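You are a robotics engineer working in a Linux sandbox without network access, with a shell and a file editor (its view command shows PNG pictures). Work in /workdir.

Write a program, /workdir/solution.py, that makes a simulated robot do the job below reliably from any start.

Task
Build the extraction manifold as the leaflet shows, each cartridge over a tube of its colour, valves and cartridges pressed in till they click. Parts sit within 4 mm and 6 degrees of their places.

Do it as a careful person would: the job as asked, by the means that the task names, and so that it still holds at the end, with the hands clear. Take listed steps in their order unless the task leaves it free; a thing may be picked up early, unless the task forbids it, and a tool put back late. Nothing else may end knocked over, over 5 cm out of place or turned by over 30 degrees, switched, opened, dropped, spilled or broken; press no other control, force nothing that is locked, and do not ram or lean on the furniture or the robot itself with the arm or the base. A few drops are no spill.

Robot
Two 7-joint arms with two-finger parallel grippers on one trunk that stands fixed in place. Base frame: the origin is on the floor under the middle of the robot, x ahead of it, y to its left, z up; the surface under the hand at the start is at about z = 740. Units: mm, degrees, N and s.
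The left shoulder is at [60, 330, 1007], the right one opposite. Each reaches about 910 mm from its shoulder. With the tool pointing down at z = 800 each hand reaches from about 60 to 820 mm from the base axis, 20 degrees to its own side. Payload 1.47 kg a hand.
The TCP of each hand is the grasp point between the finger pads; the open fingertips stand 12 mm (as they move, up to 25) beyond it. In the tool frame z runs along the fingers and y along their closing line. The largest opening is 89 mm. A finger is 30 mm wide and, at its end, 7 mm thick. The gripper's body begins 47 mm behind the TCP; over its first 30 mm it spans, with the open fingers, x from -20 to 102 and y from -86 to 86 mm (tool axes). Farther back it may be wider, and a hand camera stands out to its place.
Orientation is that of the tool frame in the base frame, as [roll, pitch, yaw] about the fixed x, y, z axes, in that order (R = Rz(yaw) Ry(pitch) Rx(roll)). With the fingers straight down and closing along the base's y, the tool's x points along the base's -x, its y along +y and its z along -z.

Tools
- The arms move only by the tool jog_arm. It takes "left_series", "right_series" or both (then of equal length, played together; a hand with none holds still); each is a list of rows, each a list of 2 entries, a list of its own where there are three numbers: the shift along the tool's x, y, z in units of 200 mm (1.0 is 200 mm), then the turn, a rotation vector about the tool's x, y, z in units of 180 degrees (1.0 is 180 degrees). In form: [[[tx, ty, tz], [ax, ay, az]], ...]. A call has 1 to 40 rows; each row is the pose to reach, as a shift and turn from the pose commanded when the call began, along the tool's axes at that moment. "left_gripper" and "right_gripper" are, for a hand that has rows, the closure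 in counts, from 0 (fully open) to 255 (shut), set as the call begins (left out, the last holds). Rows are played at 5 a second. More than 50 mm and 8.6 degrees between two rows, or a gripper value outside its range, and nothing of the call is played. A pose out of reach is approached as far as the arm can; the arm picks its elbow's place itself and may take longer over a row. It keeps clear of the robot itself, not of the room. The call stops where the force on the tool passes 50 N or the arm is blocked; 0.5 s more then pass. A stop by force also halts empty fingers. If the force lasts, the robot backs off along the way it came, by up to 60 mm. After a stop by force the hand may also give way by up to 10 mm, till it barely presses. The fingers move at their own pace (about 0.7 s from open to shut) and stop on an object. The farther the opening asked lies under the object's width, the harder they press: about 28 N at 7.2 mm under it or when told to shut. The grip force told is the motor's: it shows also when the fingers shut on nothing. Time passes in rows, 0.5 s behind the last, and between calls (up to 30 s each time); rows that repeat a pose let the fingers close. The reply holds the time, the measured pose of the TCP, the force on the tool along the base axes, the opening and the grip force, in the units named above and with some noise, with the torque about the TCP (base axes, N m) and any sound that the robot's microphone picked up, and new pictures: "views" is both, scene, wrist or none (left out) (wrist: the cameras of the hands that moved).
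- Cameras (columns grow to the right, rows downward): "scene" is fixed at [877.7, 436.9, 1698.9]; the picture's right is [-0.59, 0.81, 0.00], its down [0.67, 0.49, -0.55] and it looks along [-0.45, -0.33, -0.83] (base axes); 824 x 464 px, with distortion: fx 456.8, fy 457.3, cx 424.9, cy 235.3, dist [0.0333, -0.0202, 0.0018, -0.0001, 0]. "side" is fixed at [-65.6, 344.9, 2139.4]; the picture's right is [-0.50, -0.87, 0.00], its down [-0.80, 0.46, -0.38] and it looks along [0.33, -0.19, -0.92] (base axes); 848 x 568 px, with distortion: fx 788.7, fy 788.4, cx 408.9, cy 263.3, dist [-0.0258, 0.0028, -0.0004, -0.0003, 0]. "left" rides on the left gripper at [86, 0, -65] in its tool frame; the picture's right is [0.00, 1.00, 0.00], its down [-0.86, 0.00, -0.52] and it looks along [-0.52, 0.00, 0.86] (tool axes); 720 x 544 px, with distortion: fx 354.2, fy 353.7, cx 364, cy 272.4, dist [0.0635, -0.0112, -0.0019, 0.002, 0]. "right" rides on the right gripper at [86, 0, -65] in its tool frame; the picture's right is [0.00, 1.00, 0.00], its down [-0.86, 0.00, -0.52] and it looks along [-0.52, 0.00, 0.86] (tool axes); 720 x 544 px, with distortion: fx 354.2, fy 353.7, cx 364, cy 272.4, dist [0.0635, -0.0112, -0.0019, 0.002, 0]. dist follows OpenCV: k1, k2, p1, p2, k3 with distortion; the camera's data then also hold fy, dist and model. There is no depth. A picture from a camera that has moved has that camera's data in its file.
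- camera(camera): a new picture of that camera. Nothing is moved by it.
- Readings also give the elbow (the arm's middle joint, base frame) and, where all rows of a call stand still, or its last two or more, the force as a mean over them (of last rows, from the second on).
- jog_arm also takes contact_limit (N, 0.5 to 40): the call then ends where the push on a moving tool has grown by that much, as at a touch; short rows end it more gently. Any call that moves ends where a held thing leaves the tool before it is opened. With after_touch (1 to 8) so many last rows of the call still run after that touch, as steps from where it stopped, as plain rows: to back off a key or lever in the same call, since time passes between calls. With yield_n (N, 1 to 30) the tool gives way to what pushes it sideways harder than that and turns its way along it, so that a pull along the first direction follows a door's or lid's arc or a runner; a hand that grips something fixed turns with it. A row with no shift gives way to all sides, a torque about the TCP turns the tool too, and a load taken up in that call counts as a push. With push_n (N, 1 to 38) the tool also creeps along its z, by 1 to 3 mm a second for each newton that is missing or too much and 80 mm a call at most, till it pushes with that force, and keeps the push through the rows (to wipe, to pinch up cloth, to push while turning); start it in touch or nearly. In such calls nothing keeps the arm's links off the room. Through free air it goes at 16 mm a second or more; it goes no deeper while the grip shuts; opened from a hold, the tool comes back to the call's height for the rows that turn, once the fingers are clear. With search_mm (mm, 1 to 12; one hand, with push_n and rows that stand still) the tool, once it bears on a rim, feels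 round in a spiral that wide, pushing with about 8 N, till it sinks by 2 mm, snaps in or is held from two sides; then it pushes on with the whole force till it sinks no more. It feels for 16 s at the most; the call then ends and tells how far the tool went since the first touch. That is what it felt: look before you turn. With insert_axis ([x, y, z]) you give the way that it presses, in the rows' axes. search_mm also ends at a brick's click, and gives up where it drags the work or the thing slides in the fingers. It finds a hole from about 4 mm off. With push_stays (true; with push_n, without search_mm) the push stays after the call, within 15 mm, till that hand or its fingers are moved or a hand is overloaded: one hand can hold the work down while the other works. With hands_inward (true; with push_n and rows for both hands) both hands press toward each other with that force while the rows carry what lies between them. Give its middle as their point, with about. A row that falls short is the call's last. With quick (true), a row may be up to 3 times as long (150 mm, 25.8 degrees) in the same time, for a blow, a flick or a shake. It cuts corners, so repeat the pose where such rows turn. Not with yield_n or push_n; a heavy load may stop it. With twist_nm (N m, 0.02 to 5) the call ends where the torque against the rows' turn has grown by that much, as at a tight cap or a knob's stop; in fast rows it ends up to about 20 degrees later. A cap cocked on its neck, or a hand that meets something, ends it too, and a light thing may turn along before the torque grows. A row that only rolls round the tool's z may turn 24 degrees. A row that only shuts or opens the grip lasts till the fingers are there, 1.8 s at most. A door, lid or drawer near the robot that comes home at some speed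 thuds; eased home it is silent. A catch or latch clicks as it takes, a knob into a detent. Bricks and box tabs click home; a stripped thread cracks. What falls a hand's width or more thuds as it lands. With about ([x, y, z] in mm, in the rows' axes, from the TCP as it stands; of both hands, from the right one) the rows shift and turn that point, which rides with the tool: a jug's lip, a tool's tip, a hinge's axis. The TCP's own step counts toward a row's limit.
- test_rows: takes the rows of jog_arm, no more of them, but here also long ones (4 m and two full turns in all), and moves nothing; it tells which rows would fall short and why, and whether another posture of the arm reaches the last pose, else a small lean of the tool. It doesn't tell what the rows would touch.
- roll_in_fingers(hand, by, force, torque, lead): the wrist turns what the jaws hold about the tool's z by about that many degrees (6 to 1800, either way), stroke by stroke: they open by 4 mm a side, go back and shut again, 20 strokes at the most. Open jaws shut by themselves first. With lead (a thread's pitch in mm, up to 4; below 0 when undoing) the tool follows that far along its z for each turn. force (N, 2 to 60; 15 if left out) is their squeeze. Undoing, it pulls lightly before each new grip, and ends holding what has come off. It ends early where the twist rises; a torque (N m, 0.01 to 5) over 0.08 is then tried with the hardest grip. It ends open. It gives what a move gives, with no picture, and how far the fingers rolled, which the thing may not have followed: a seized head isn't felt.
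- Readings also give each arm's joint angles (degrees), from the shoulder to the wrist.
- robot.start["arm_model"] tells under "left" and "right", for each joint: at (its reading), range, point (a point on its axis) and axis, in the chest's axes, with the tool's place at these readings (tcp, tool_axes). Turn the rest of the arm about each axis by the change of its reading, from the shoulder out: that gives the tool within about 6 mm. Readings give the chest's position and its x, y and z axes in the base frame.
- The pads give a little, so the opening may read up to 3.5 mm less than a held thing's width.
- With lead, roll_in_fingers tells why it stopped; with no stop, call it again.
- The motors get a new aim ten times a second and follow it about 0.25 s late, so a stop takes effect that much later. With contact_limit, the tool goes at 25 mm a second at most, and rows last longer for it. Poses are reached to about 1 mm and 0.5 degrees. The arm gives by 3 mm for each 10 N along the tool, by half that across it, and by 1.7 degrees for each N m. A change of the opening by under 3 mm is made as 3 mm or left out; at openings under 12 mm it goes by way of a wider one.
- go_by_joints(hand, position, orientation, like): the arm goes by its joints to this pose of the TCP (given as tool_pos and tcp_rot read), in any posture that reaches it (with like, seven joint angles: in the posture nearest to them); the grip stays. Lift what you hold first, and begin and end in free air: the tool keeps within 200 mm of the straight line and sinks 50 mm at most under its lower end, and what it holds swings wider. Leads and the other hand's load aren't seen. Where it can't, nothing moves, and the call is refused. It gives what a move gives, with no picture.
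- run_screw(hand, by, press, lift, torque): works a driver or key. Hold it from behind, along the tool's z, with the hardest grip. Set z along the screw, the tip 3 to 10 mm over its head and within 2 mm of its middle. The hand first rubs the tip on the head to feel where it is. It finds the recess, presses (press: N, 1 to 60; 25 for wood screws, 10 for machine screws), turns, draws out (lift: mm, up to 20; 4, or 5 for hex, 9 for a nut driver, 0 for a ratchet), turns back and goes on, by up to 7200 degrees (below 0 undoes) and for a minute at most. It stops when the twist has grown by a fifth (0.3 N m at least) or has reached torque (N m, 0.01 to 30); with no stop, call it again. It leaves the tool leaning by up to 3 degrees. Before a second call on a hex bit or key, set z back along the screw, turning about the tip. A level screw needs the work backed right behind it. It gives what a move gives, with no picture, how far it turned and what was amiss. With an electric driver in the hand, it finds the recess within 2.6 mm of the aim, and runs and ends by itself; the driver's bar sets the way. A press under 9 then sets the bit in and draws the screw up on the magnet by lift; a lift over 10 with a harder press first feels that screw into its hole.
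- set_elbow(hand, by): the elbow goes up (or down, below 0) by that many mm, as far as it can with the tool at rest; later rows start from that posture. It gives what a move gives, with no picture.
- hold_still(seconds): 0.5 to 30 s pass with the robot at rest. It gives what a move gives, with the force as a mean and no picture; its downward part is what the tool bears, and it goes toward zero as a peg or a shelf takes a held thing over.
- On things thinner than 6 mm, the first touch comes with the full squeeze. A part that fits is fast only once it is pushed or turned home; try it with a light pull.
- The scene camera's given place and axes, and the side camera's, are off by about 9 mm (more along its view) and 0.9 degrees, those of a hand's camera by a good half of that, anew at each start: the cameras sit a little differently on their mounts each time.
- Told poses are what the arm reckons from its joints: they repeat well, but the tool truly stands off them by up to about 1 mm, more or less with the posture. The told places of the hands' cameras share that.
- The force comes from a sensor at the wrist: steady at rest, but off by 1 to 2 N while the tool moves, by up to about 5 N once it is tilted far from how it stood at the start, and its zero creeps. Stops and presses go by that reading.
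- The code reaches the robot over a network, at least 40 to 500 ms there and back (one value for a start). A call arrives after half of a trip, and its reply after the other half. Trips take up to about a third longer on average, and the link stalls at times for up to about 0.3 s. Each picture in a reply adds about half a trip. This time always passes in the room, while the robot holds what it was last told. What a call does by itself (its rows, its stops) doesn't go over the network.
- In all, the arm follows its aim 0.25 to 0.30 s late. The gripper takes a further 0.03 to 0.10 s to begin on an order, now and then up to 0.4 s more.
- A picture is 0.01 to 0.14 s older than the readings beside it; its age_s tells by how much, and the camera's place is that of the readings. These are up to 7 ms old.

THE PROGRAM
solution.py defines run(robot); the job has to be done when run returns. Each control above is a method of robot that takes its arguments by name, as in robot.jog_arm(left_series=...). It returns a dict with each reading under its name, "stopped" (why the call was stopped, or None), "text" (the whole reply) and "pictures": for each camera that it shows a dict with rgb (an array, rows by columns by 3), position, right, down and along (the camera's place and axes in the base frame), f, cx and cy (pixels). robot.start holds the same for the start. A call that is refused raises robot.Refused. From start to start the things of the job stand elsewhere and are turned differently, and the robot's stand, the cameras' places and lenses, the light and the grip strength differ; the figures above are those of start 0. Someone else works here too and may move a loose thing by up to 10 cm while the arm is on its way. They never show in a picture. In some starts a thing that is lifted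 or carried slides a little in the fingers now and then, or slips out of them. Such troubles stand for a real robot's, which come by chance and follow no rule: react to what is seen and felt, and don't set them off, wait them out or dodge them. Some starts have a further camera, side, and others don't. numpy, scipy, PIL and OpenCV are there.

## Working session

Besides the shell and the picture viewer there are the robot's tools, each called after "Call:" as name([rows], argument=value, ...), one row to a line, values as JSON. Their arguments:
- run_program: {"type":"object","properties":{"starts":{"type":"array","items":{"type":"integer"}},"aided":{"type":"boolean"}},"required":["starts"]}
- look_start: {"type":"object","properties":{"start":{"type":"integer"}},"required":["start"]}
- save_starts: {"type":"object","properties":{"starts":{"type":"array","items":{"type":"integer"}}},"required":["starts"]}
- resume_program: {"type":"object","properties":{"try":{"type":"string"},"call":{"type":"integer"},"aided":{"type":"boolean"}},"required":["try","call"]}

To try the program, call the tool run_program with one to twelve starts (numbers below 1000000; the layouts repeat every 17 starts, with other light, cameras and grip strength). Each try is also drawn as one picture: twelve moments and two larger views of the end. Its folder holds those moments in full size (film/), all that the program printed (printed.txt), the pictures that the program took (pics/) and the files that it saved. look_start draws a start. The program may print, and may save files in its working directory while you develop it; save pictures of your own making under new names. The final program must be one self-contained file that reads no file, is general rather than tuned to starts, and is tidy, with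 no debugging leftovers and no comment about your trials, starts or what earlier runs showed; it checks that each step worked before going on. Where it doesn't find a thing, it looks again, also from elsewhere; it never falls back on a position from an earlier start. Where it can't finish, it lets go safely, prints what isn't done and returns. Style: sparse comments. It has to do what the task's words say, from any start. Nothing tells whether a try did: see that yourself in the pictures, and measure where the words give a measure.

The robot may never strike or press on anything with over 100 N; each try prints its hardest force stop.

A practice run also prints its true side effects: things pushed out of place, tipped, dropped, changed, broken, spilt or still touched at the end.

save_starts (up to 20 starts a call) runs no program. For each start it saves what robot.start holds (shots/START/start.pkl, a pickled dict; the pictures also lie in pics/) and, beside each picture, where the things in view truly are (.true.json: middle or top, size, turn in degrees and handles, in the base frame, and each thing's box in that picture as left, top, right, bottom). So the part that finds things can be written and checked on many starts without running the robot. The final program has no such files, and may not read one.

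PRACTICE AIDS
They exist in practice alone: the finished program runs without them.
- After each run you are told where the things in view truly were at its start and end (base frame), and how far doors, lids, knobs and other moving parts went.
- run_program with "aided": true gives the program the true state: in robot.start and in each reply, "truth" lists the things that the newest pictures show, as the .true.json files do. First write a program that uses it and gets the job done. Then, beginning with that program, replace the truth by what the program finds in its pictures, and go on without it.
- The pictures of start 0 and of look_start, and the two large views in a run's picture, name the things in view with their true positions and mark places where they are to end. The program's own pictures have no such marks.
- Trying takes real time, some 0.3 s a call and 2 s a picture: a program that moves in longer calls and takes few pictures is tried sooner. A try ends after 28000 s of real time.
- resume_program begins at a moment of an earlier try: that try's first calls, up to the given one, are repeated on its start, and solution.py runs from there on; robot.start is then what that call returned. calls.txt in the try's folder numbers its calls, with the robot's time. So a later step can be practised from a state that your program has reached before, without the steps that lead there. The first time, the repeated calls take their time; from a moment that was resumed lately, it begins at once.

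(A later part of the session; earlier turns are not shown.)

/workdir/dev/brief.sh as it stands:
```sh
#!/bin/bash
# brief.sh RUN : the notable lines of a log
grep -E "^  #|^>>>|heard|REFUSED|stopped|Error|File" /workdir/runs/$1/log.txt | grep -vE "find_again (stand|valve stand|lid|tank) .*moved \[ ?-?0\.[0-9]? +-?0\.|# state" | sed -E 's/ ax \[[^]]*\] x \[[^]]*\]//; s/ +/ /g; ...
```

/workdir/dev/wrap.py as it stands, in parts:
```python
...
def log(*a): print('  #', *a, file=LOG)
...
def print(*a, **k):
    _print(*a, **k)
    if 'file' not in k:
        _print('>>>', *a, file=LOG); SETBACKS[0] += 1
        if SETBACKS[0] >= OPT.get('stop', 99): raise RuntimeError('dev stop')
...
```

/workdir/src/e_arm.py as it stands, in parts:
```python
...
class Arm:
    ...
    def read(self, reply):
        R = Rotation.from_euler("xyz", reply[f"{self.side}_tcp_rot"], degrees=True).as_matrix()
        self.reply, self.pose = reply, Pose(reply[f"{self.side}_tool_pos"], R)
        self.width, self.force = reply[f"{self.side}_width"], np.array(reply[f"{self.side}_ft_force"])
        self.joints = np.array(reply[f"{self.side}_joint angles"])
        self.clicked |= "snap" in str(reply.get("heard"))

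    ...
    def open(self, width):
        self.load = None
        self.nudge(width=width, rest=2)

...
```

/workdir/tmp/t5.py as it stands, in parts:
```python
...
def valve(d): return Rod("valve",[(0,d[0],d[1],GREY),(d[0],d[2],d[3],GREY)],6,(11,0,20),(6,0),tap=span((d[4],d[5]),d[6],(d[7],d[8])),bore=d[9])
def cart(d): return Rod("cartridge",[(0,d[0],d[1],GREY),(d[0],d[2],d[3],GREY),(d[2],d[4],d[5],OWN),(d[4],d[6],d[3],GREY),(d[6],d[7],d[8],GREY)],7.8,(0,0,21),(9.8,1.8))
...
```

View /workdir/runs/030_start34/film.png

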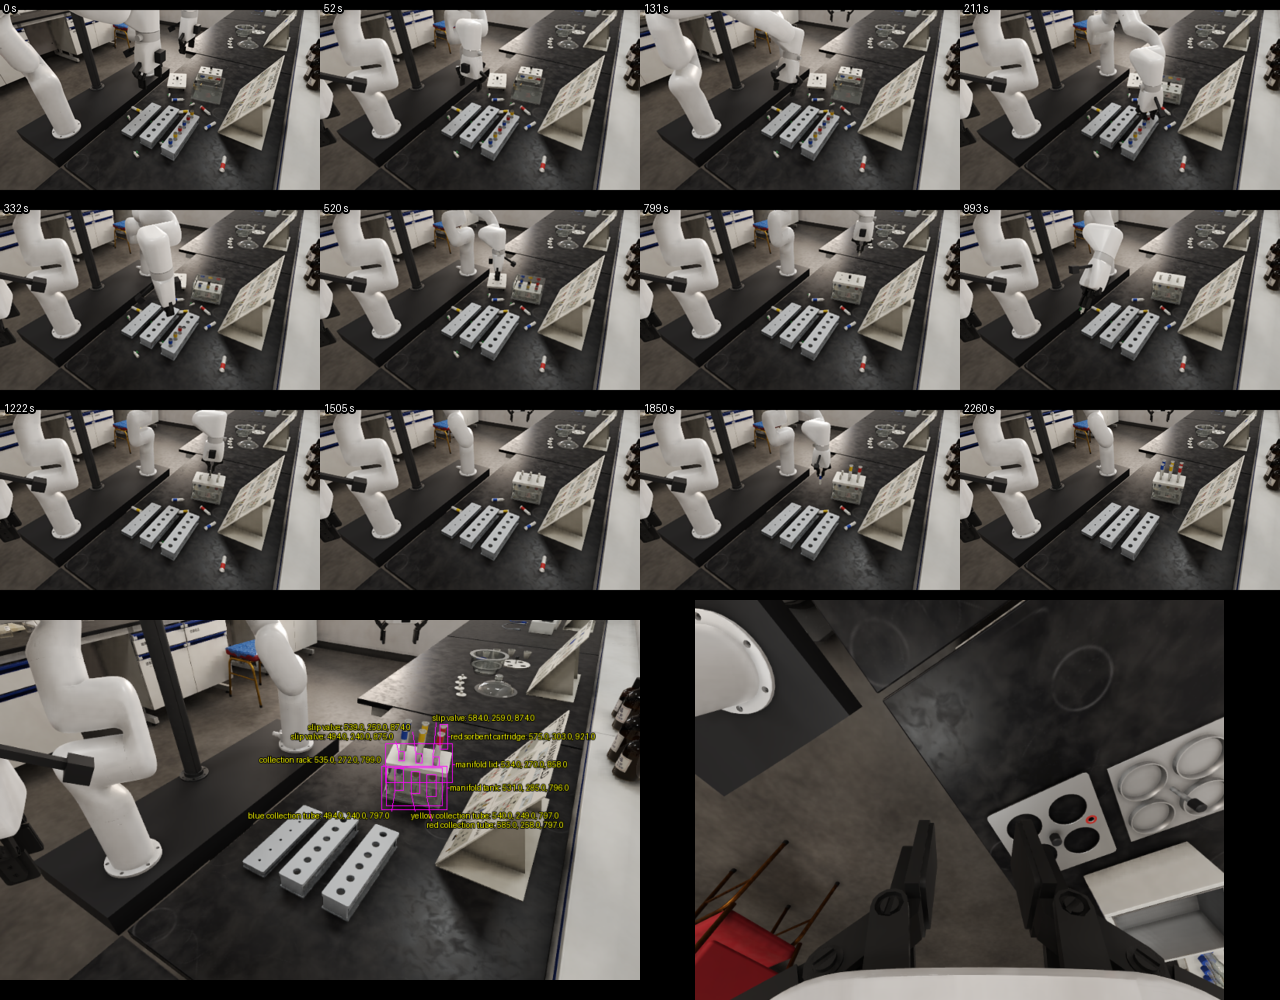

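```bash
cd /workdir && grep -n -B12 -A3 -m1 "inspect_rod None" runs/030_start41/log.txt | cut -c1-220; grep -n -B8 -A3 -m2 "inspect_rod None" runs/030_start6/log.txt | cut -c1-220;  grep -n -B8 -A3 -m1 "inspect_rod None" runs/030_start42/log.txt | cut -c1-220; grep -n -B8 -A3 -m1 "inspect_rod None" runs/030_start39/log.txt | cut -c1-220; cat dev/capture.py; cat build.py
```

```text
204-164 lower>descend>feel>jog l [559.3 183.3 901.1] F [-0.2  0.2  0. ] w 15.7  
205-165 lower>descend>feel>jog l [559.  182.7 893.5] F [ 0.1  0.4 -0.1] w 15.7  
206-166 lower>descend>feel>jog l [558.9 182.8 850.3] F [-0.2  0.3  0.2] w 15.7  
207-167 lower>descend>feel>jog l [558.8 183.  843. ] F [-0.4  0.7  0.9] w 15.7  touch
208-168 put_tube>let_go>open l [558.9 183.  843.1] F [-0.3  0.4  0.4] w 22.4  
209-169 put_tube>let_go>rise l [558.8 183.  913. ] F [-0.3  0.5  0.1] w 22.4  
210-  # put ====================yellow tube [560.  185.9 797.9] ax [-0.0, 0.0, -1.0] x [0.35, 0.94, 0.0] TRUE err [-1.  -0.1  0.9] yaw -156.0 tilt 0 sup 0.00/0.0
211-  # state 169
212-  # grasp_for blue tube left final True open 30 yaw 21 lean 28 room 10.0
213-170 fetch>inspect_rod>views_of>travel l [ 614.9 -158.4  948.8] F [0.6 0.4 0.1] w 22.4  
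214-171 fetch>inspect_rod>views_of>look l [ 615.1 -158.5  948.5] F [ 1.1  0.5 -0.2] w 88.3 PIC 
215-  # find_again stand [636.3 -84.3 741.8] yaw 94.5 sup 0.91/91 moved [-0.7  0.5 -0. ]
216:  # inspect_rod None
217->>> Setback: no blue tube is to be had
218-172 recover>open l [ 615.1 -158.5  948.5] F [ 1.   0.6 -0.1] w 88.3  
219-173 recover>open r [ 330.3 -540.  1090.3] F [ 0.3  0.6 -0.1] w 89.0  
181-  # put ====================red tube [482.2 166.9 797.9] ax [0.0, 0.0, -1.0] x [0.86, -0.5, 0.0] TRUE err [ 0.2 -1.1  0.9] yaw 101.0 tilt 0 sup 0.00/0.0
182-  # state 147
183-  # grasp_for yellow tube left final True open 30 yaw -160 lean 28 room 3.0
184-148 fetch>inspect_rod>views_of>travel l [ 642.5 -107.7  949.5] F [ 0.4  0.5 -0.3] w 22.3  
185-149 fetch>inspect_rod>views_of>look l [ 641.8 -109.5  949.3] F [ 0.5  0.3 -0.4] w 88.6 PIC 
186-150 fetch>inspect_rod>views_of>travel l [ 552.5 -149.9 1029.6] F [ 0.1  0.1 -0.1] w 88.6  
187-151 fetch>inspect_rod>views_of>look l [ 552.4 -149.9 1029.2] F [ 0.2  0.2 -0.4] w 88.6 PIC 
188-  # find_again stand [666.3 -73.9 742.5] yaw 96.3 sup 0.84/244 moved [-1.1 -0.1 -0.2]
189:  # inspect_rod None
190->>> Setback: no yellow tube is to be had
191-152 recover>open l [ 552.5 -149.8 1029.3] F [ 0.2  0.2 -0.3] w 88.6  
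192-153 recover>open r [ 330.1 -540.2 1090.1] F [ 0.3  0.1 -0.5] w 88.9  
--
236-190 put_tube>let_go>open l [474.9 213.  841.5] F [ 0.4  0.3 -0.2] w 22.3  
237-191 put_tube>let_go>rise l [474.6 213.4 913.1] F [ 0.5  0.3 -0.1] w 22.3  
238-  # put ====================yellow tube [482.1 213.4 797.8] ax [0.0, -0.0, -1.0] x [1.0, -0.0, 0.0] TRUE err [ 0.1 -0.6  0.8] yaw 133.0 tilt 0 sup 0.00/0.0
239-  # state 191
240-  # grasp_for blue tube left final True open 30 yaw -46 lean 28 room 10.0
241-192 fetch>inspect_rod>views_of>travel l [ 646.4 -148.1  948.1] F [ 0.2  0.2 -0.5] w 22.3  
242-193 fetch>inspect_rod>views_of>look l [ 646.5 -147.8  948.3] F [ 0.5  0.3 -0.4] w 87.8 PIC 
243-  # find_again stand [666.3 -73.9 742.3] yaw 96.4 sup 0.85/92 moved [-0.  -0.2 -0.1]
244:  # inspect_rod None
245->>> Setback: no blue tube is to be had
246-194 recover>open l [ 646.5 -147.8  948.3] F [ 0.5  0.2 -0.3] w 87.8  
247-195 recover>open r [ 330.  -540.3 1090.2] F [ 0.3  0.2 -0.8] w 88.9  
197-164 put_tube>let_go>open l [485.2 140.7 841.9] F [-0.1  0.4  0. ] w 22.2  
198-165 put_tube>let_go>rise l [485.1 141.2 912.4] F [ 0.2  0.6 -0.7] w 22.2  
199-  # put ====================red tube [488.8 135.5 798.6] ax [0.0, -0.0, -1.0] x [0.49, -0.87, 0.0] TRUE err [0.8 0.5 1.6] yaw 70.0 tilt 0 sup 0.00/0.0
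200-  # state 165
201-  # grasp_for yellow tube left final True open 30 yaw 158 lean 28 room 3.2
202-166 fetch>inspect_rod>views_of>travel l [ 621.3 -166.3  948.7] F [0.2 0.5 0.2] w 22.2  
203-167 fetch>inspect_rod>views_of>look l [ 621.2 -165.9  948.7] F [ 0.1  0.3 -0.2] w 88.5 PIC 
204-  # find_again stand [ 648.7 -132.3  742.7] yaw 91.8 sup 0.81/111 moved [ 0.1  0.2 -0.4]
205:  # inspect_rod None
206->>> Setback: no yellow tube is to be had
207-168 recover>open l [ 621.2 -165.9  948.7] F [-0.1  0.6 -0.1] w 88.5  
208-169 recover>open r [ 329.9 -540.1 1089.9] F [-0.5 -0.1  0.3] w 88.9  
251-  # put ====================yellow tube [479.4 302.7 798.5] ax [-0.0, 0.0, -1.0] x [0.97, -0.25, -0.0] TRUE err [-0.6 -0.3  1.5] yaw 118.0 tilt 0 sup 0.00/0.0
252-  # state 205
253-  # grasp_for blue tube left final True open 30 yaw -43 lean 28 room 10.0
254-206 fetch>inspect_rod>views_of>travel l [671.8 -69.  948.8] F [-0.7  0.2 -1.2] w 22.4  
255-207 fetch>inspect_rod>views_of>look l [671.  -70.3 948.3] F [-0.6  0.5 -1.3] w 88.4 PIC 
256-208 fetch>inspect_rod>views_of>travel l [ 583.8 -117.6 1028. ] F [-0.9  0.2 -0.8] w 88.4  
257-209 fetch>inspect_rod>views_of>look l [ 583.8 -117.5 1027.8] F [-0.7  0.2 -1. ] w 88.4 PIC 
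258-  # find_again stand [692.6   7.6 742.6] yaw 96.7 sup 0.91/234 moved [-0.3 -0.1  1. ]
259:  # inspect_rod None
260->>> Setback: no blue tube is to be had
261-210 recover>open l [ 583.8 -117.5 1027.8] F [-0.7  0.3 -0.8] w 88.4  
262-211 recover>open r [ 329.8 -540.2 1089.9] F [-0.5 -0.3  0.1] w 88.8  
"""capture(run, names, last) -> list of (name, call, args, result) by replaying a tape with the src that the run used"""
def run_views(run, pattern):
    import re
    txt = open(glob.glob(f'/workdir/runs/{run}*/log.txt')[0]).read()
    return [int(m.group(1)) for m in re.finditer(r'^(\d+) \S*' + pattern + r' ', txt, re.M)]
def run_mounts(run):
    import re
    f = sorted(glob.glob(f'/workdir/runs/{run}*/state*.pkl'))
    if f: return dict(zip(('left', 'right'), pickle.load(open(f[0], 'rb'))['mounts']))
    txt = open(glob.glob(f'/workdir/runs/{run}*/log.txt')[0]).read()
    return dict(zip(('left', 'right'), (np.array(eval(m)) for m in re.findall(r'calibrate \d+ (\[.*\])', txt))))
def true_of(r, name, p):
    ts = [t for t in r.get('truth', []) if name in t['name']]
    return min(ts, key=lambda t: length(np.array(t['centre']) - p)) if ts else None
import glob, sys
src = '\n\n'.join(open(f).read() for f in sorted(glob.glob('/workdir/src/*.py')))
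if len(sys.argv) > 1:
    args = sys.argv[2:]
    replay = [a for a in args if ':' in a]
    for a in args:
        if a.endswith('.py'): src += '\n\n' + open(a).read()
    src += '\n\nOPT = %r\n' % {a.split('=')[0]: int(a.split('=')[1]) for a in args if '=' in a}
    src += '\n\nREPLAY = %r\n' % (replay[0] if replay else None) + open('/workdir/dev/wrap.py').read()
open('/workdir/solution.py', 'w').write(src)
```

```bash
cd /workdir && dev/brief.sh 030_start35 200 | sed -n '/put =*lid/,$p' | cut -c1-200 | head -90
```

```text
put ====================lid [454.9 161.3 858. ] yaw 176.2 TRUE err [-0.1 1.3 -0. ] yaw 176.0 tilt 0 sup 0.00/0.0
grasp_for valve right final True open 27 yaw -180 lean 0 room 6.6
inspect_rod valve [ 325. -226. 748.4] TRUE err [ 1. -0. 0.4] yaw -179.0 tilt 90 sup 0.90/183
grasp_for valve right final True open 26 yaw -180 lean 0 room 3.8
measure_offered valve [ 503.3 -269.3 940.9] TRUE err [-2.7 -0.3 0.9] yaw 9.0 tilt 45 sup 0.73/168 shift [ 3.1 5.3 -2.3] roll -12 tilt [-0.3 -0.6]
measure_held valve [445.3 350.3 781.9] TRUE err [-0.7 -2.7 -0.1] yaw 177.0 tilt 1 sup 0.79/77 tipshift [-2.5 -0.4 -0.1] roll -0.4 tilt [ 1.9 -0.3]
measure_slide mark [ 0.1 -0. 0.4] roll 0.0 yaw 176.4 yaw 176.0 tilt 2 sup 0.44/76
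386 plug_in>press>bear l [497.7 138.9 909. ] F [ 2.6 2.2 16. ] w 11.3 heard: snap
press height -2.5 click True goal [498.5 137.7 911.5]
measure_slide mark [ 1.2 -0.4 1.1] roll 1.6 yaw 177.7 yaw 176.0 tilt 7 sup 0.41/76
put ====================valve [498.7 137. 876.9] TRUE err [-1.3 -0. 1.9] yaw 174.0 tilt 6 sup 0.00/0.0
grasp_for valve right final True open 32 yaw -180 lean 0 room 10.0
inspect_rod valve [ 291.3 -142.1 748.4] TRUE err [ 0.3 -1.1 0.4] yaw 146.0 tilt 90 sup 0.91/188
grasp_for valve right final True open 32 yaw -180 lean 0 room 10.0
measure_offered valve [ 503.2 -270. 940.6] TRUE err [-2.8 -0. -0.4] yaw 3.0 tilt 46 sup 0.72/166 shift [ 3.2 4.2 -2.2] roll -3 tilt [ 0.4 -0.7]
measure_held valve [444.7 350.9 782.8] TRUE err [-1.3 -2.1 -0.2] yaw 177.0 tilt 0 sup 0.84/76 tipshift [-2. -0.5 -0.1] roll -0.3 tilt [ 1. -0.4]
measure_slide mark [-0.3 0.1 -0.4] roll -0.2 yaw 175.7 yaw 176.0 tilt 2 sup 0.68/76
434 plug_in>press>bear l [451.1 140. 907.6] F [ 2.5 -1.8 13.2] w 11.3 heard: snap
press height -2.1 click True goal [452.2 139.5 909.7]
measure_slide mark [ 0.3 -1.6 0.5] roll 8.1 yaw -176.4 yaw 176.0 tilt 5 sup 0.32/75
put ====================valve [452.6 139.8 876.6] TRUE err [-1.4 -0.2 1.6] yaw 168.0 tilt 4 sup 0.00/0.0
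grasp_for valve right final True open 26 yaw -180 lean 0 room 7.3
443 fetch>inspect_rod>views_of>travel REFUSED it found no way there; nothing moved
inspect_rod valve [314.7 -87.9 748.3] TRUE err [ 0.7 -0.9 0.3] yaw 152.0 tilt 90 sup 0.85/191
grasp_for valve right final True open 26 yaw 180 lean 0 room 7.3
measure_offered valve [ 503.9 -269.8 939.9] TRUE err [-3.1 0.2 -0.1] yaw 13.0 tilt 45 sup 0.72/167 shift [ 2.4 5.3 -1.3] roll -16 tilt [ 0.1 -0.7]
measure_held valve [444.9 350.9 782.2] TRUE err [-1.1 -3.1 0.2] yaw 177.0 tilt 1 sup 0.72/76 tipshift [-2.1 -0.7 -0.1] roll -0.4 tilt [ 1.5 -0.2]
measure_slide mark [0.3 0.1 0.4] roll -0.3 yaw 175.5 yaw 176.0 tilt 2 sup 0.48/75
484 plug_in>press>bear l [406. 143.3 908.5] F [ 4.4 -1.8 8.6] w 11.3 heard: snap
press height -1.0 click True goal [407.1 143.3 909.5]
measure_slide mark [0.9 0.3 0.8] roll -1.5 yaw 174.2 yaw 176.0 tilt 6 sup 0.36/76
put ====================valve [406.9 143. 876. ] TRUE err [-1.1 -1. 1. ] yaw 176.0 tilt 6 sup 0.00/0.0
grasp_for valve left final False open 22 yaw -180 lean 0 room 10.0
inspect_rod valve [658.7 236.8 750. ] TRUE err [-0.3 -0.2 2. ] yaw -130.0 tilt 90 sup 0.70/205
grasp_for valve left final False open 25 yaw 0 lean 0 room 7.0
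grasp_for valve right final True open 31 yaw -180 lean 0 room 10.0
inspect_rod valve [585.3 52.7 749.8] TRUE err [ 1.3 -1.3 0.8] yaw 2.0 tilt 90 sup 0.90/190
grasp_for valve right final True open 28 yaw -180 lean 0 room 10.0
measure_offered valve [ 502.1 -267.1 937.7] TRUE err [-2.9 -0.1 0.7] yaw -11.0 tilt 45 sup 0.76/153 shift [-1.1 2.5 -2.1] roll 15 tilt [-0.4 -0.4]
measure_held valve [445.7 350.6 782.4] TRUE err [-1.3 -3.4 0.4] yaw 175.0 tilt 1 sup 0.83/84 tipshift [-2.4 -0.1 -0.1] roll 0.3 tilt [ 1.9 -1. ]
measure_slide mark [-0. -0.1 0.3] roll 0.1 yaw 176.0 yaw 176.0 tilt 2 sup 0.48/82
press height 0.9 click False goal [500.9 185.6 910.7]
measure_slide mark [-2.2 -0.2 -0.8] roll 0.9 yaw 177.0 yaw 177.0 tilt 1 sup 0.52/87
put ====================valve [501.6 184.3 876.8] sup 0.00/0.0
grasp_for valve right final True open 26 yaw -180 lean 0 room 2.1
inspect_rod valve [ 376.6 -249.4 748.5] TRUE err [ 0.6 -0.4 0.5] yaw -91.0 tilt 90 sup 0.85/191
grasp_for valve right final True open 26 yaw 180 lean 0 room 3.1
measure_offered valve [ 502.1 -270.1 938.8] TRUE err [-2.9 -0.1 0.8] yaw -6.0 tilt 46 sup 0.70/152 shift [ 2.6 5.3 -0.6] roll 9 tilt [ 0.5 -0.4]
measure_held valve [445.1 351.5 782.8] TRUE err [-0.9 -2.5 -0.2] yaw 176.0 tilt 0 sup 0.84/75 tipshift [-1.8 -0.4 -0. ] roll 0.1 tilt [ 1.4 -0.3]
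measure_slide mark [-0.1 0. -0.3] roll -0.3 yaw 175.3 yaw 176.0 tilt 2 sup 0.74/73
602 plug_in>press>bear l [454.4 188.3 909. ] F [ 4. 1.1 16. ] w 11.3 heard: snap
press height -2.0 click True goal [455.5 187.7 911. ]
measure_slide mark [0.1 0.1 0.6] roll -0.4 yaw 175.5 yaw 176.0 tilt 6 sup 0.55/74
put ====================valve [455.4 188.1 876.5] TRUE err [-1.6 0.1 1.5] yaw 176.0 tilt 5 sup 0.00/0.0
grasp_for valve left final False open 45 yaw 90 lean 0 room 5.2
find_again valve stand [383.1 -89.1 739.1] yaw 89.8 sup 0.85/240 moved [-2.8 1.8 -1.5]
find_again stand [494.1 -89.5 737.6] yaw 89.6 sup 0.62/214 moved [-0.8 1. -0.8]
inspect_rod valve [431.8 9.1 749.2] TRUE err [-1.2 1.1 1.2] yaw 2.0 tilt 90 sup 0.82/195
grasp_for valve left final False open 45 yaw 90 lean 0 room 3.1
>>> Setback: there is no room for the valve
find_again lid [454.2 159.2 856.9] yaw 176.2 TRUE err [-0.8 0.2 -1.1] yaw 176.0 tilt 0 sup 0.69/399 moved [ 0.9 -1.6 -1.9]
survey valve stand[386, -91]0.74 stand[586, -122]0.78 stand[495, -91]0.66 leaflet[724, 143]0.61 red cartridge[336, -296]0.86 yellow cartridge[531, -338]0.85 blue cartridge[462, 63]0.82 red cartridge[6
640 plug_in>gauge>jog l [433.1 363.9 809. ] F [-1. 0.7 3. ] w 34.7 stops so far: 1, the hardest at 50 N stopped in row 5 (left hand): the force on the tool passed its limit a
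>>> Setback: the left hand fell short of its aim
644 survey>overview>travel REFUSED it found no way there; nothing moved
find_again lid [455.2 159.5 856.1] yaw 176.1 TRUE err [ 0.2 0.5 -1.9] yaw 176.0 tilt 0 sup 0.63/411 moved [ 1.1 0.3 -0.8]
survey valve stand[386, -90]0.71 stand[586, -122]0.78 stand[495, -90]0.69 leaflet[724, 143]0.59 yellow cartridge[531, -338]0.86 red cartridge[336, -296]0.85 blue cartridge[461, 63]0.78 red cartridge[6
665 plug_in>gauge>jog l [432.7 364.4 809.2] F [-1. 0. 2.5] w 34.7 stops so far: 2, the hardest at 50 N stopped in row 5 (left hand): the force on the tool passed its limit a
>>> Setback: the left hand fell short of its aim
669 survey>overview>travel REFUSED it found no way there; nothing moved
survey valve stand[386, -90]0.71 stand[586, -121]0.85 stand[495, -90]0.77 leaflet[724, 143]0.61 yellow cartridge[531, -338]0.85 red cartridge[336, -296]0.84 blue cartridge[462, 63]0.80 red cartridge[6
690 plug_in>gauge>jog l [436.2 360.9 805.7] F [ 0.6 -0.9 0.3] w 34.7 stops so far: 3, the hardest at 73 N stopped in row 5 (left hand): the force on the tool passed its limit a
>>> Setback: the left hand fell short of its aim
694 survey>overview>travel REFUSED it found no way there; nothing moved
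survey valve stand[386, -90]0.71 stand[586, -121]0.82 stand[495, -90]0.75 leaflet[724, 144]0.61 blue cartridge[462, 63]0.87 yellow cartridge[530, -338]0.84 red cartridge[335, -296]0.84 red cartridge[6
715 plug_in>gauge>jog l [433.7 364.3 809.1] F [0.2 0.8 1. ] w 34.7 stops so far: 4, the hardest at 73 N stopped in row 5 (left hand): the force on the tool passed its limit a
>>> Setback: the left hand fell short of its aim
719 survey>overview>travel REFUSED it found no way there; nothing moved
survey valve stand[385, -91]0.69 stand[586, -122]0.80 stand[495, -90]0.68 leaflet[724, 144]0.60 yellow cartridge[531, -338]0.85 red cartridge[336, -296]0.84 red cartridge[650, 17]0.72 blue cartridge[4
740 plug_in>gauge>jog l [432.1 363.5 808.8] F [ 1.6 -0.2 1.4] w 34.7 stops so far: 5, the hardest at 73 N stopped in row 5 (left hand): the force on the tool passed its limit a
>>> Setback: the left hand fell short of its aim
>>> Setback: there is no room for the valve
744 survey>overview>travel REFUSED it found no way there; nothing moved
find_again lid [454.4 159.2 856.3] yaw 176.1 TRUE err [-0.6 0.2 -1.7] yaw 176.0 tilt 0 sup 0.69/412 moved [-1.2 -0.7 0.9]
survey valve stand[385, -91]0.75 stand[586, -122]0.75 stand[495, -91]0.66 leaflet[724, 144]0.62 red cartridge[336, -296]0.85 yellow cartridge[530, -338]0.85 blue cartridge[462, 63]0.81 red cartridge[6
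>>> Setback: there is no room for the valve
find_again lid [455.6 159.7 855.4] yaw 176.2 TRUE err [ 0.6 0.7 -2.6] yaw 176.0 tilt 0 sup 0.70/384 moved [ 1.3 0.5 -1. ]
survey valve stand[385, -90]0.74 stand[586, -122]0.82 stand[495, -90]0.69 leaflet[724, 143]0.62 yellow cartridge[530, -338]0.86 red cartridge[335, -296]0.85 blue cartridge[462, 63]0.81 red cartridge[6
>>> Setback: there is no room for the valve
survey valve stand[386, -90]0.80 stand[586, -122]0.75 stand[495, -91]0.67 leaflet[724, 143]0.60 red cartridge[336, -296]0.86 yellow cartridge[531, -338]0.86 blue cartridge[462, 63]0.82 red cartridge[6
```

```bash
cd /workdir && grep -H "calibrate [0-9]" runs/030_*/log.txt | sed 's/runs.030_//; s/.log.txt: *#//' ; awk '$1>=545 && $1<=575' runs/030_start35/log.txt | cut -c1-150
```

```text
start2 calibrate 36 [2.42, 2.88, -0.24, -0.08, 0.82, 0.41]
start2 calibrate 44 [-2.68, 2.21, -17.28, -0.16, 0.12, -0.01]
start34 calibrate 36 [2.56, -5.92, 6.29, 0.14, -0.58, -0.07]
start34 calibrate 44 [-6.01, 5.58, -13.56, -0.59, 0.22, -0.03]
start35 calibrate 26 [-2.18, 5.2, 1.65, 0.21, -0.7, -0.27]
start35 calibrate 46 [0.6, 4.41, -9.87, 0.12, -0.29, -0.13]
start37 calibrate 36 [-1.66, 0.61, -6.77, -0.07, -0.19, 0.01]
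start37 calibrate 47 [0.72, 3.63, -1.92, -0.39, 0.76, -0.4]
start38 calibrate 36 [-1.81, 0.05, -6.08, 0.18, 0.11, -0.36]
start38 calibrate 44 [-2.45, -0.33, 6.02, 0.09, -0.14, -0.22]
start39 calibrate 39 [-6.41, -6.75, 0.01, -0.13, 0.26, 0.17]
start39 calibrate 47 [4.31, 4.07, -11.58, 0.12, -0.07, 0.06]
start41 calibrate 36 [-6.62, -2.36, -6.65, 0.43, -0.2, 0.2]
start41 calibrate 40 [1.84, -2.82, -0.14, -0.3, 0.02, 0.14]
start42 calibrate 28 [1.04, 2.05, 6.57, 0.6, 0.22, -0.01]
start42 calibrate 48 [2.97, -2.02, -7.01, 0.17, 0.06, 0.15]
start43 calibrate 36 [2.74, -0.91, 1.77, 0.08, 0.05, 0.24]
start43 calibrate 47 [1.34, -0.07, 3.97, -0.15, 0.08, 0.11]
start44 calibrate 36 [5.51, 2.36, -0.44, -0.4, 0.16, 0.02]
start44 calibrate 47 [-1.53, -1.47, 3.52, -0.07, 0.01, 0.18]
start45 calibrate 40 [0.56, 1.6, 10.53, -0.06, 0.03, -0.12]
start45 calibrate 39 [-2.39, -2.6, 12.58, 0.06, 0.06, -0.24]
start6 calibrate 36 [-2.63, -0.16, -3.6, 0.05, -0.07, -0.07]
start6 calibrate 46 [-2.41, -2.41, 12.69, -0.28, 0.78, -0.44]
545 plug_in>press>bear l [499.9 185.6 916.2] F [-0.1  0.6 23. ] w 11.3  
546 plug_in>press>bear l [500.1 185.7 914.1] F [ 0.2  0.  23.6] w 11.3  
547 plug_in>press>bear l [499.8 186.1 913.2] F [ 2.  -0.8 23.8] w 11.3  
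548 plug_in>press>bear l [500.3 185.9 913.2] F [ 0.6  0.5 29.6] w 11.3  
549 plug_in>press>bear l [500.2 185.7 913. ] F [ 0.1  0.7 32.3] w 11.3  
550 plug_in>press>bear l [500.2 185.8 912.7] F [-0.4 -0.4 34.9] w 11.3  
551 plug_in>press>bear l [499.9 186.1 911.9] F [ 0.4 -1.1 37.2] w 11.3  
552 plug_in>press>bear l [500.1 185.8 911.6] F [ 0.7  0.  40.5] w 12.1  
553 plug_in>press>bear l [501.4 185.4 911.5] F [-3.9  1.6 35.5] w 12.1  
554 plug_in>press>bear l [501.3 185.  911.5] F [-4.1  2.  27.4] w 12.1  
555 plug_in>press>bear l [501.4 185.3 911.5] F [-5.8  1.4 21. ] w 12.1  
556 plug_in>press>bear l [501.8 185.3 911.5] F [-3.9  1.1 13.1] w 12.1  
557 plug_in>trim>look l [501.8 185.3 911.5] F [-3.7  1.  13.2] w 12.1 PIC 
558 plug_in>let_go>open l [502.4 185.8 911.7] F [ 0.3  0.2 -0.9] w 19.5  
559 plug_in>let_go>rise l [501.5 185.6 940.6] F [ 0.2  0.5 -0.9] w 19.5  
560 views_of>park>travel>rise l [501.3 186.  948.1] F [ 0.1  0.3 -0.9] w 19.5  
561 inspect_rod>views_of>park>travel l [ 329.7  540.1 1090.5] F [ 0.2  0.4 -0.9] w 19.5  
562 fetch>inspect_rod>views_of>travel r [ 400.3 -244.8  929.4] F [ 0.5 -0.1  0.3] w 35.5  
563 fetch>inspect_rod>views_of>look r [ 400.2 -244.8  929.2] F [0.1 0.2 0.1] w 88.9 PIC 
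564 fetch>inspect_rod>views_of>travel r [ 383.7 -273.6  929.6] F [0.3 0.6 0. ] w 88.9  
565 fetch>inspect_rod>views_of>look r [ 383.6 -273.5  929.4] F [0.7 0.6 0. ] w 88.9 PIC 
566 fetch>pick>travel r [ 364.6 -248.6  909.3] F [0.3 0.3 0.4] w 88.9  
567 fetch>pick>jog r [ 363.3 -249.8  876.4] F [0.2 0.4 0.3] w 26.5  
568 pick>descend>feel>jog r [ 364.2 -249.9  791.9] F [0.4 0.6 0.1] w 26.5  
569 pick>descend>feel>jog r [ 364.5 -249.8  766.6] F [0.4 0.6 0.3] w 26.5  
570 fetch>pick>grip r [ 364.5 -249.8  766.7] F [0.5 0.  0.4] w 11.7  
571 fetch>pick>rise r [ 364.  -249.3  910.9] F [0.6 0.  0.4] w 11.7  
572 fetch>hand_over>travel r [ 505.8 -289.3  940.1] F [-0.4  0.6 -0.1] w 11.7  
573 fetch>hand_over>travel l [ 508.4 -215.   985.6] F [ 0.1  0.5 -1. ] w 19.5  
574 fetch>hand_over>look l [ 507.7 -215.2  984.9] F [ 0.3  0.4 -0.8] w 88.1 PIC 
575 fetch>hand_over>travel l [ 507.3 -215.   985.3] F [ 0.6  0.7 -1.1] w 88.1  
```

```bash
cd /workdir && cat > dev/stats.py <<'E'
import sys,re,glob,numpy as np
np.set_printoptions(precision=1,suppress=True,linewidth=200)
for f in sorted(sum((glob.glob(f'/workdir/runs/{a}*/log.txt') for a in sys.argv[1:]),[])):
    t=open(f).read(); print(f.split('/')[-2])
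    def errs(key):
        return np.array([[float(x) for x in m.split()] for m in re.findall(r'# '+key+r'.*?TRUE err \[([^\]]*)\]',t)]).reshape(-1,3)
    for key in ('measure_offered','measure_held','find_again lid','find_again tank','inspect_rod valve','inspect_rod \w+ tube'):
        e=errs(key)
        if len(e): print('   ',key,len(e),np.median(e,0),e.std(0))
    s=np.array([[float(x) for x in m.split()] for m in re.findall(r'measure_held valve.*tipshift \[([^\]]*)\]',t)]).reshape(-1,3)
    if len(s): print('    tipshift valve',s[:,0],s[:,1])
    s=np.array([[float(x) for x in m.split()] for m in re.findall(r'measure_held \w+ cart.*tipshift \[([^\]]*)\]',t)]).reshape(-1,3)
    if len(s): print('    tipshift cart',s[:,0],s[:,1])
    print('    put valve tilt',re.findall(r'put =+valve.*tilt (\d+)',t),'press',re.findall(r'press height (\S+) click (\w)',t))
E
python3 dev/stats.py 030
```

```text
030_start2
    measure_offered 9 [0.3 1.5 0.4] [1.3 1.3 3.8]
    measure_held 12 [-1.9  0.6  0.2] [0.3 0.3 0.4]
    find_again lid 24 [-0.8  0.4  0.1] [0.3 0.4 0.4]
    find_again tank 9 [-1.   0.6  0.1] [0.2 0.4 0.3]
    inspect_rod valve 9 [-0.1 -0.5  0.5] [0.6 0.3 0.3]
    inspect_rod \w+ tube 6 [-0.9  0.7  0.4] [0.3 0.4 0.2]
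    tipshift valve [-1.5  0.1  0.4 -1.8  0.1 -0.1  0.  -0.5 -1.6  0.2  0. ] [-0.6 -0.6 -0.2 -0.1  0.1 -0.4  0.  -0.1 -0.2 -0.6 -0.2]
    tipshift cart [-1.8 -2.6 -1.  -1.9 -1.1 -1.6] [-0.2 -0.2 -0.4 -0.7 -0.7  0. ]
    put valve tilt ['4', '2', '2', '2', '2', '5'] press [('-1.0', 'T'), ('-1.6', 'T'), ('-1.8', 'T'), ('-1.2', 'T'), ('-1.7', 'T'), ('-0.9', 'T'), ('-1.7', 'T'), ('-0.7', 'T'), ('-1.4', 'T'), ('-1.9', 'T'), ('-4.2', 'F'), ('-1.1', 'T'), ('-4.1', 'T')]
030_start34
    measure_offered 7 [-0.1  0.4  0.7] [0.3 0.2 0.4]
    measure_held 11 [ 0.7 -1.3  0. ] [0.3 0.7 0.3]
    find_again lid 22 [0.2 0.5 0.1] [0.3 0.2 0.5]
    find_again tank 9 [0.1 0.4 0.7] [0.4 0.4 0.3]
    inspect_rod valve 9 [-0.6  1.2  0.4] [0.2 0.3 0.1]
    inspect_rod \w+ tube 6 [0.3 0.6 0.6] [0.1 0.4 0.2]
    tipshift valve [-2.4 -2.3 -2.4 -1.9 -2.3 -1.4  0.4  0.2  0.1 -2.6] [-0.   0.3  0.4  0.   0.6 -0.7  0.  -0.2 -0.1  0.2]
    tipshift cart [-1.6 -2.2 -1.4 -0.8 -1.8 -2. ] [-0.   0.5 -0.3 -0.3 -0.7 -0.1]
    put valve tilt ['4', '5', '2', '5', '4', '2'] press [('-1.6', 'T'), ('-1.2', 'T'), ('-1.0', 'T'), ('-3.1', 'T'), ('6.5', 'F'), ('6.6', 'F'), ('6.5', 'F'), ('6.6', 'F'), ('-1.1', 'T'), ('-0.9', 'T'), ('-4.0', 'T'), ('-2.0', 'T'), ('-1.6', 'T'), ('-0.9', 'T'), ('-2.1', 'T'), ('-2.7', 'T')]
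030_start35
    measure_offered 5 [-2.9 -0.1  0.7] [0.1 0.2 0.5]
    measure_held 5 [-1.1 -2.7 -0.1] [0.2 0.5 0.2]
    find_again lid 14 [-0.7  0.6 -1.1] [0.9 0.7 1.6]
    find_again tank 9 [-0.8  0.8  1. ] [0.5 0.8 0.5]
    inspect_rod valve 7 [ 0.6 -0.4  0.5] [0.8 0.8 0.6]
    inspect_rod \w+ tube 6 [-1.2  0.2  0.2] [0.6 0.7 0.2]
    tipshift valve [-2.5 -2.  -2.1 -2.4 -1.8] [-0.4 -0.5 -0.7 -0.1 -0.4]
    put valve tilt ['6', '4', '6', '5'] press [('-2.5', 'T'), ('-2.1', 'T'), ('-1.0', 'T'), ('0.9', 'F'), ('-2.0', 'T')]
030_start37
    measure_offered 7 [0.3 0.2 1.1] [0.3 0.4 0.2]
    measure_held 8 [-0.5  1.6  0.2] [0.2 0.2 0.3]
    find_again lid 20 [ 0.2 -0.1  0.3] [0.3 0.3 0.4]
    find_again tank 11 [0.3 0.4 0.5] [0.2 0.2 0.2]
    inspect_rod valve 10 [-1.1  0.2  0.6] [0.5 0.4 0.4]
    inspect_rod \w+ tube 6 [0.  0.2 0.3] [0.2 0.3 0.2]
    tipshift valve [-2.2 -2.3 -2.  -2.1 -0.6 -2. ] [ 0.4 -0.2  0.2 -0.2 -0.2  0.5]
    tipshift cart [-1.5 -0.2 -1.2 -6.6  1.3 -1.5 -2.2 -1.5] [-0.2  0.1  0.2 -0.2  0.   0.2 -0.2  0.1]
    put valve tilt ['3', '2', '3', '1', '4', '2'] press [('-1.6', 'T'), ('-3.0', 'T'), ('-1.5', 'T'), ('-1.9', 'T'), ('-1.3', 'T'), ('-1.1', 'T'), ('-1.4', 'T'), ('-1.9', 'T'), ('-1.7', 'T'), ('-0.2', 'T'), ('-0.7', 'T'), ('0.1', 'T')]
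030_start38
    measure_offered 7 [-0.1  0.4  2.3] [0.2 0.3 0.2]
    measure_held 7 [0.3 2.  0.3] [0.4 0.2 0.3]
    find_again lid 17 [-0.4 -0.3  0.6] [0.3 0.4 0.3]
    find_again tank 9 [-0.5  0.1  0.7] [0.3 0.4 0.3]
    inspect_rod valve 8 [ 0.3 -0.6 -0.3] [0.5 0.4 0.6]
    inspect_rod \w+ tube 6 [-0.7 -0.1  1.1] [0.2 0.2 0.2]
    tipshift valve [-3.5 -3.  -1.8 -2.6 -2.9 -3.1] [-0.  -0.1  0.7 -0.1 -0.   0.1]
    tipshift cart [-1.9 -1.8 -2.5 -2.2 -2.2 -2. ] [0.1 0.1 0.2 0.5 0.1 0.1]
    put valve tilt ['1', '3', '4', '3', '4', '3'] press [('-1.7', 'T'), ('-1.8', 'T'), ('-2.4', 'T'), ('-1.4', 'T'), ('-2.1', 'T'), ('-2.1', 'T'), ('-1.3', 'T'), ('-10.1', 'T'), ('-1.9', 'T'), ('-0.7', 'T'), ('-2.0', 'T'), ('-2.6', 'T')]
030_start39
    find_again tank 13 [ 0.  -0.2  0.8] [0.3 0.3 0.3]
    inspect_rod \w+ tube 5 [-1.  -0.1 -0.1] [0.4 0.2 0.1]
    put valve tilt [] press []
030_start41
    find_again tank 11 [-1.5  0.1  0.8] [0.1 0.4 0.4]
    inspect_rod \w+ tube 5 [-1.4 -0.3  0. ] [0.2 0.3 0.2]
    put valve tilt [] press []
030_start42
    find_again tank 10 [ 0.  -0.2 -0. ] [0.4 0.2 0.6]
    inspect_rod \w+ tube 4 [-0.3  0.6  2.2] [0.3 0.1 0.7]
    put valve tilt [] press []
030_start43
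    measure_offered 8 [-0.2  1.1  1.1] [1.9 1.7 5.3]
    measure_held 8 [-0.2 -0.9 -0.2] [0.3 1.  0.4]
    find_again lid 23 [-0.4  0.8  0.1] [0.2 0.3 0.4]
    find_again tank 9 [-1.   1.4  0.6] [0.2 0.3 0.2]
    inspect_rod valve 10 [-0.1  0.1  0.3] [0.3 0.5 0.4]
    inspect_rod \w+ tube 6 [-0.6  0.6  0.9] [0.2 0.2 0.2]
    tipshift valve [-1.1 -0.8 -1.  -0.8 -1.4 -0.3 -0.2] [-0.4 -0.3 -0.  -0.  -0.3 -0.5  0.1]
    tipshift cart [-2.4 -1.9 -1.8 -5.  -4.5] [-0.  -0.  -0.3  0.  -0.5]
    put valve tilt ['4', '2', '3', '4', '4', '4'] press [('-4.4', 'T'), ('-0.9', 'T'), ('-1.2', 'T'), ('-1.5', 'T'), ('-1.7', 'T'), ('-1.4', 'T'), ('-1.3', 'T'), ('-1.8', 'T'), ('-1.7', 'T'), ('-2.2', 'T'), ('-2.2', 'T')]
030_start44
    measure_offered 7 [ 0.4 -0.3  1.7] [0.2 0.4 0.5]
    measure_held 7 [1.4 1.2 0.3] [0.5 0.7 0.4]
    find_again lid 17 [ 0.7 -0.1  0.1] [0.4 0.3 0.4]
    find_again tank 9 [ 0.4 -0.4  0.6] [0.3 0.2 0.2]
    inspect_rod valve 8 [0.3 0.3 0.1] [0.2 0.4 0.2]
    inspect_rod \w+ tube 6 [ 0.8 -0.1  1. ] [0.4 0.1 0.2]
    tipshift valve [-2.7 -0.4 -1.3 -0.8 -1.1 -2. ] [0.1 0.8 0.6 1.1 0.3 0.2]
    tipshift cart [-2.4 -2.2 -2.3 -2.2 -1.6 -2.3] [0.7 0.5 0.4 0.9 1.  0.6]
    put valve tilt ['2', '1', '2', '3', '4', '3'] press [('-0.4', 'T'), ('-2.1', 'T'), ('-2.3', 'T'), ('-1.4', 'T'), ('-1.3', 'T'), ('-2.8', 'T'), ('-1.4', 'T'), ('-7.5', 'T'), ('-1.2', 'T'), ('-0.2', 'T'), ('-2.1', 'T'), ('-2.0', 'T')]
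030_start45
    measure_offered 1 [-0.6  0.8  0.5] [0. 0. 0.]
    find_again lid 6 [-0.6 -0.6  0.2] [0.3 0.1 0.5]
    find_again tank 9 [-0.9  0.1  0.7] [0.1 0.1 0.3]
    inspect_rod valve 2 [-0.8  0.3  0.2] [0.1 0.1 0.2]
    inspect_rod \w+ tube 6 [-0.6  0.1  0.5] [0.3 0.2 0.3]
    put valve tilt [] press []
030_start6
    find_again tank 12 [-0.1 -0.3  0.5] [0.6 0.1 0.2]
    inspect_rod \w+ tube 5 [-0.2 -0.4  0.9] [0.3 0.3 0.2]
    put valve tilt [] press []/workdir/dev/stats.py:7: SyntaxWarning: invalid escape sequence '\w'
  for key in ('measure_offered','measure_held','find_again lid','find_again tank','inspect_rod valve','inspect_rod \w+ tube'):
```

```bash
cd /workdir && cat tmp/h7.py; grep -h "measure_held" runs/02[0-8]*/log.txt | sed -E 's/ ax \[[^]]*\] x \[[^]]*\]//; s/ +/ /g' | cut -c1-200 | head -30; grep -h "measure_held.*cart" runs/030*/log.txt | grep TRUE | sed -E 's/ +/ /g' | cut -c1-240
```

```text
exec(open('/workdir/dev/replay.py').read())
import re
ims=[]; ims2=[]
for run in sys.argv[1:]:
    T=tape_of(run); M=run_mounts(run if run!='023' else '025'); txt=open(glob.glob(f'/workdir/runs/{run}*/log.txt')[0]).read()
    def kind(tag,k):
        m=re.search(r'\n%d [^\n]*\n(?:  #[^\n]*\n)*?  # %s (\w+)'%(k,tag),txt); w=m.group(1)
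        return (VALVE,GREEN) if w=='valve' else (CARTRIDGE,{v:k for k,v in COLOURS.items()}[w])
    def cen(f): return f.pose((3.5,0,17.5) if f.shape is VALVE else (0,0,37))
    def tru(r,f):
        tr=true_of(r,f.shape.name,cen(f)); return (cen(f)-tr['centre'],tr['tilt']) if tr and length(cen(f)-tr['centre'])<20 else ''
    ks=run_views(run,'hand_over>look')
    for k0,k in zip(ks[::2],ks[1::2]) if run!='023' else ():
        shape,colour=kind('measure_offered',k); r=T[k][2]; hand=tool_of(r,'right'); axes=offer_axes(hand)
        views=[rec_view(T,j,M) for j in (k0,k)]; boxes=[b.moved(hand) for b in gripper(r['right_width'])]
        rod=Thing(shape,Pose(hand((-shape.across,0,fingertip(14)+1.2-shape.rest[0])),axes@turn(Z,45)),colour); t0=time.time()
        f=measure_offered(rod,views,boxes,axes)
        print(run,k,f,'%.1fs'%(time.time()-t0),'shift',(f.pose.p-rod.pose.p)@axes,'tilt',np.degrees(f.pose.R[:,2]@axes)[:2],'roll',heading(f.pose.R[:,0]@axes).round(),'sup %.2f'%f.support,*tru(r,f))
        ims.append(draw(views[0],[f],k=3,crop=(f.pose(12*Z),300),occl=boxes))
    for k in run_views(run,'gauge>look'):
        shape,colour=kind('measure_held',k); r=T[k][2]; v=rec_view(T,k,M); touch=T[k-2][2]['left_tool_pos'][2]
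        rod=Thing(shape,Pose(v.tool((0,0,touch-740-shape.length)),v.tool.R),colour); t0=time.time()
        f=measure_held(rod,v,v.tool.R)
        print(run,k,'HELD',f,'%.1fs'%(time.time()-t0),'tip',v.tool.local(f.tip),'tilt',np.degrees(f.pose.R[:,2]@v.tool.R)[:2],'roll',heading(f.pose.R[:,0]@v.tool.R).round(),'sup %.2f'%f.support,*tru(r,f))
        ims2.append(draw(v,[f],k=3 if shape is VALVE else 2,crop=(f.pose(shape.length*.4*Z),300)))
sheet(ims+ims2,6)
 # measure_held valve [352.8 274.7 782.7] TRUE err [ 0.8 -1.3 -1.3] yaw -157.0 tilt 11 sup 0.67/85 tipshift [ 4.2 -0.4 0. ] roll -12.2 tilt [ 9. -1.2]
 # measure_held valve [353.7 273.5 782.2] TRUE err [ 0.7 -1.5 -0.8] yaw -150.0 tilt 8 sup 0.67/96 tipshift [ 2.9 -0.2 -0. ] roll -18.8 tilt [ 7.6 -0.7]
 # measure_held valve [354.7 272.9 782.5] TRUE err [ 0.7 -1.1 -0.5] yaw -170.0 tilt 7 sup 0.68/78 tipshift [0.9 0.3 0. ] roll 2.0 tilt [4.8 0.3]
 # measure_held valve [354.6 273. 783.1] TRUE err [ 0.6 -1. 0.1] yaw -170.0 tilt 7 sup 0.80/84 tipshift [ 2.6 0.8 -0. ] roll 2.2 tilt [10.4 1.1]
 # measure_held valve [354.7 273.2 782.7] TRUE err [ 0.7 -1.8 -0.3] yaw -169.0 tilt 6 sup 0.79/89 tipshift [ 2.5 0.8 -0. ] roll -0.3 tilt [11.9 1.1]
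 # measure_held valve [353.4 273. 782.4] TRUE err [ 0.4 -2. -0.6] yaw -167.0 tilt 6 sup 0.78/82 tipshift [ 2.1 -1.8 -0. ] roll -1.1 tilt [ 7.7 -3.3]
 # measure_held valve [640.5 530. 782.7] TRUE err [3.5 2. 0.7] yaw 24.0 tilt 4 sup 0.62/65 tipshift [-0.6 3.1 0. ] roll 83.0 tilt [-0.6 5.3]
 # measure_held red cartridge [594.8 151.7 800.7] TRUE err [-0.2 0.7 -0.3] yaw -78.0 tilt 0 sup 0.74/122 tipshift [-0.8 -0.2 0. ] roll -0.3 tilt [0.8 0.1]
 # measure_held blue cartridge [596.3 153.1 802. ] sup 0.73/121 tipshift [-0.8 -0.5 0.1] roll -0.1 tilt [ 0.6 -0.3]
 # measure_held valve [371.6 454. 782.8] TRUE err [-0.4 5. 0.8] yaw -91.0 tilt 1 sup 0.28/63 tipshift [-2.3 -3.6 0. ] roll -72.9 tilt [ 6.4 -7.9]
 # measure_held red cartridge [373.9 450.7 801.1] TRUE err [-0.1 0.7 0.1] yaw -9.0 tilt 0 sup 0.82/121 tipshift [-0.4 0.2 0.1] roll 0.0 tilt [ 0.2 -0.3]
 # measure_held blue cartridge [373.3 449.8 801.9] sup 0.80/123 tipshift [-1.4 0.3 0.1] roll -0.3 tilt [-0.5 -0.1]
 # measure_held red cartridge [344.8 291.1 802.2] TRUE err [-0.2 1.1 0.2] yaw -59.0 tilt 0 sup 0.79/122 tipshift [-1.4 -0.2 0.1] roll -0.2 tilt [0.3 0. ]
 # measure_held blue cartridge [344.2 291.6 801.9] sup 0.79/122 tipshift [-1.2 0.2 0.1] roll 0.3 tilt [0.6 0.3]
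 # measure_held red cartridge [533.2 429.6 802.3] ax [0.0, -0.01, -1.0] x [1.0, 0.06, -0.0] TRUE err [-1.8 0.6 0.3] yaw 3.0 tilt 0 sup 0.83/118 tipshift [-1.8 -0.2 0.1] roll -0.0 tilt [-0. -0.]
 # measure_held red cartridge [354.3 271.8 802. ] ax [0.0, -0.01, -1.0] x [0.2, -0.98, 0.01] TRUE err [ 0.3 0.8 -0. ] yaw -78.0 tilt 0 sup 0.81/128 tipshift [-0.8 -0.3 -0. ] roll 0.1 tilt [ 1.4 -0.2]
 # measure_held red cartridge [563.5 292.5 801.6] ax [-0.0, -0.01, -1.0] x [0.29, -0.96, 0.01] TRUE err [-0.5 1.5 -0.4] yaw -58.0 tilt 0 sup 0.83/119 tipshift [-1.5 -0.2 0.1] roll 0.0 tilt [0.6 0.1]
 # measure_held red cartridge [563.4 290.1 802.2] ax [-0.0, 0.01, -1.0] x [0.28, -0.96, -0.01] TRUE err [-0.6 1.1 0.2] yaw -59.0 tilt 1 sup 0.83/119 tipshift [-0.2 0.1 0.1] roll 0.0 tilt [0.3 0. ]
 # measure_held red cartridge [544.4 252.9 801.8] ax [0.0, -0.01, -1.0] x [0.01, -1.0, 0.01] TRUE err [-0.6 1.9 0.8] yaw -74.0 tilt 0 sup 0.70/121 tipshift [-2.2 0.5 0.1] roll 0.0 tilt [0.6 0. ]
 # measure_held red cartridge [553.4 253.1 801.6] ax [-0.0, -0.01, -1.0] x [0.2, -0.98, 0.01] TRUE err [-0.6 2.1 0.6] yaw -78.0 tilt 0 sup 0.78/123 tipshift [-2.4 -0. 0.1] roll -0.0 tilt [0.5 0.3]
 # measure_held red cartridge [624.2 387.4 802. ] ax [0.01, 0.0, -1.0] x [0.75, 0.66, 0.01] TRUE err [ 0.2 -0.6 -0. ] yaw 54.0 tilt 0 sup 0.83/118 tipshift [-2.4 0.7 0.1] roll -0.2 tilt [0.2 0.2]
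```

```bash
cd /workdir && grep -c "gauge>look" runs/02[0-9]*/log.txt; timeout 500 python3 tmp/h7.py 028_start17 028_start19 028_start33 026 027 2>&1 | grep HELD
```

```text
runs/020_start0/log.txt:0
runs/021_start0/log.txt:0
runs/022_start0/log.txt:0
runs/023_start0/log.txt:3
runs/024_start0/log.txt:0
runs/025_start0/log.txt:3
runs/026_start0/log.txt:0
runs/027_start0/log.txt:0
runs/028_start17/log.txt:3
runs/028_start19/log.txt:3
runs/028_start33/log.txt:2
runs/029_start1/log.txt:0
runs/029_start2/log.txt:0
runs/029_start3/log.txt:0
runs/029_start4/log.txt:15
runs/029_start5/log.txt:0
runs/029_start6/log.txt:0
028_start17 69 HELD valve 1.1s tip [ 2.41 -0.28 50.87] tilt [4.25 0.05] roll 94.0 sup 0.86 [1.99 2.43 0.49] 4
028_start17 116 HELD red cartridge 0.7s tip [-1.22  0.23 86.54] tilt [0.77 0.05] roll -0.0 sup 0.73 [-0.12  0.73 -0.23] 0
028_start17 165 HELD blue cartridge 0.6s tip [-0.75 -0.33 85.86] tilt [ 0.6  -0.26] roll 0.0 sup 0.74
028_start19 71 HELD valve 0.8s tip [-0.6  -0.06 50.47] tilt [-1.22 -0.09] roll 84.0 sup 0.86 [ 3.73 -2.78  0.5 ] 1
028_start19 124 HELD red cartridge 1.2s tip [-0.61 -0.41 85.66] tilt [ 0.09 -0.28] roll 0.0 sup 0.82 [-0.11  0.64  0.14] 0
028_start19 159 HELD blue cartridge 1.9s tip [-1.16 -0.08 85.15] tilt [-0.49 -0.04] roll -0.0 sup 0.80
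028_start33 94 HELD red cartridge 0.8s tip [-1.64 -0.37 86.65] tilt [0.25 0.03] roll -0.0 sup 0.79 [-0.26  1.17  0.25] 0
028_start33 143 HELD blue cartridge 1.0s tip [-1.24  0.67 86.84] tilt [0.66 0.32] roll -0.0 sup 0.80
```

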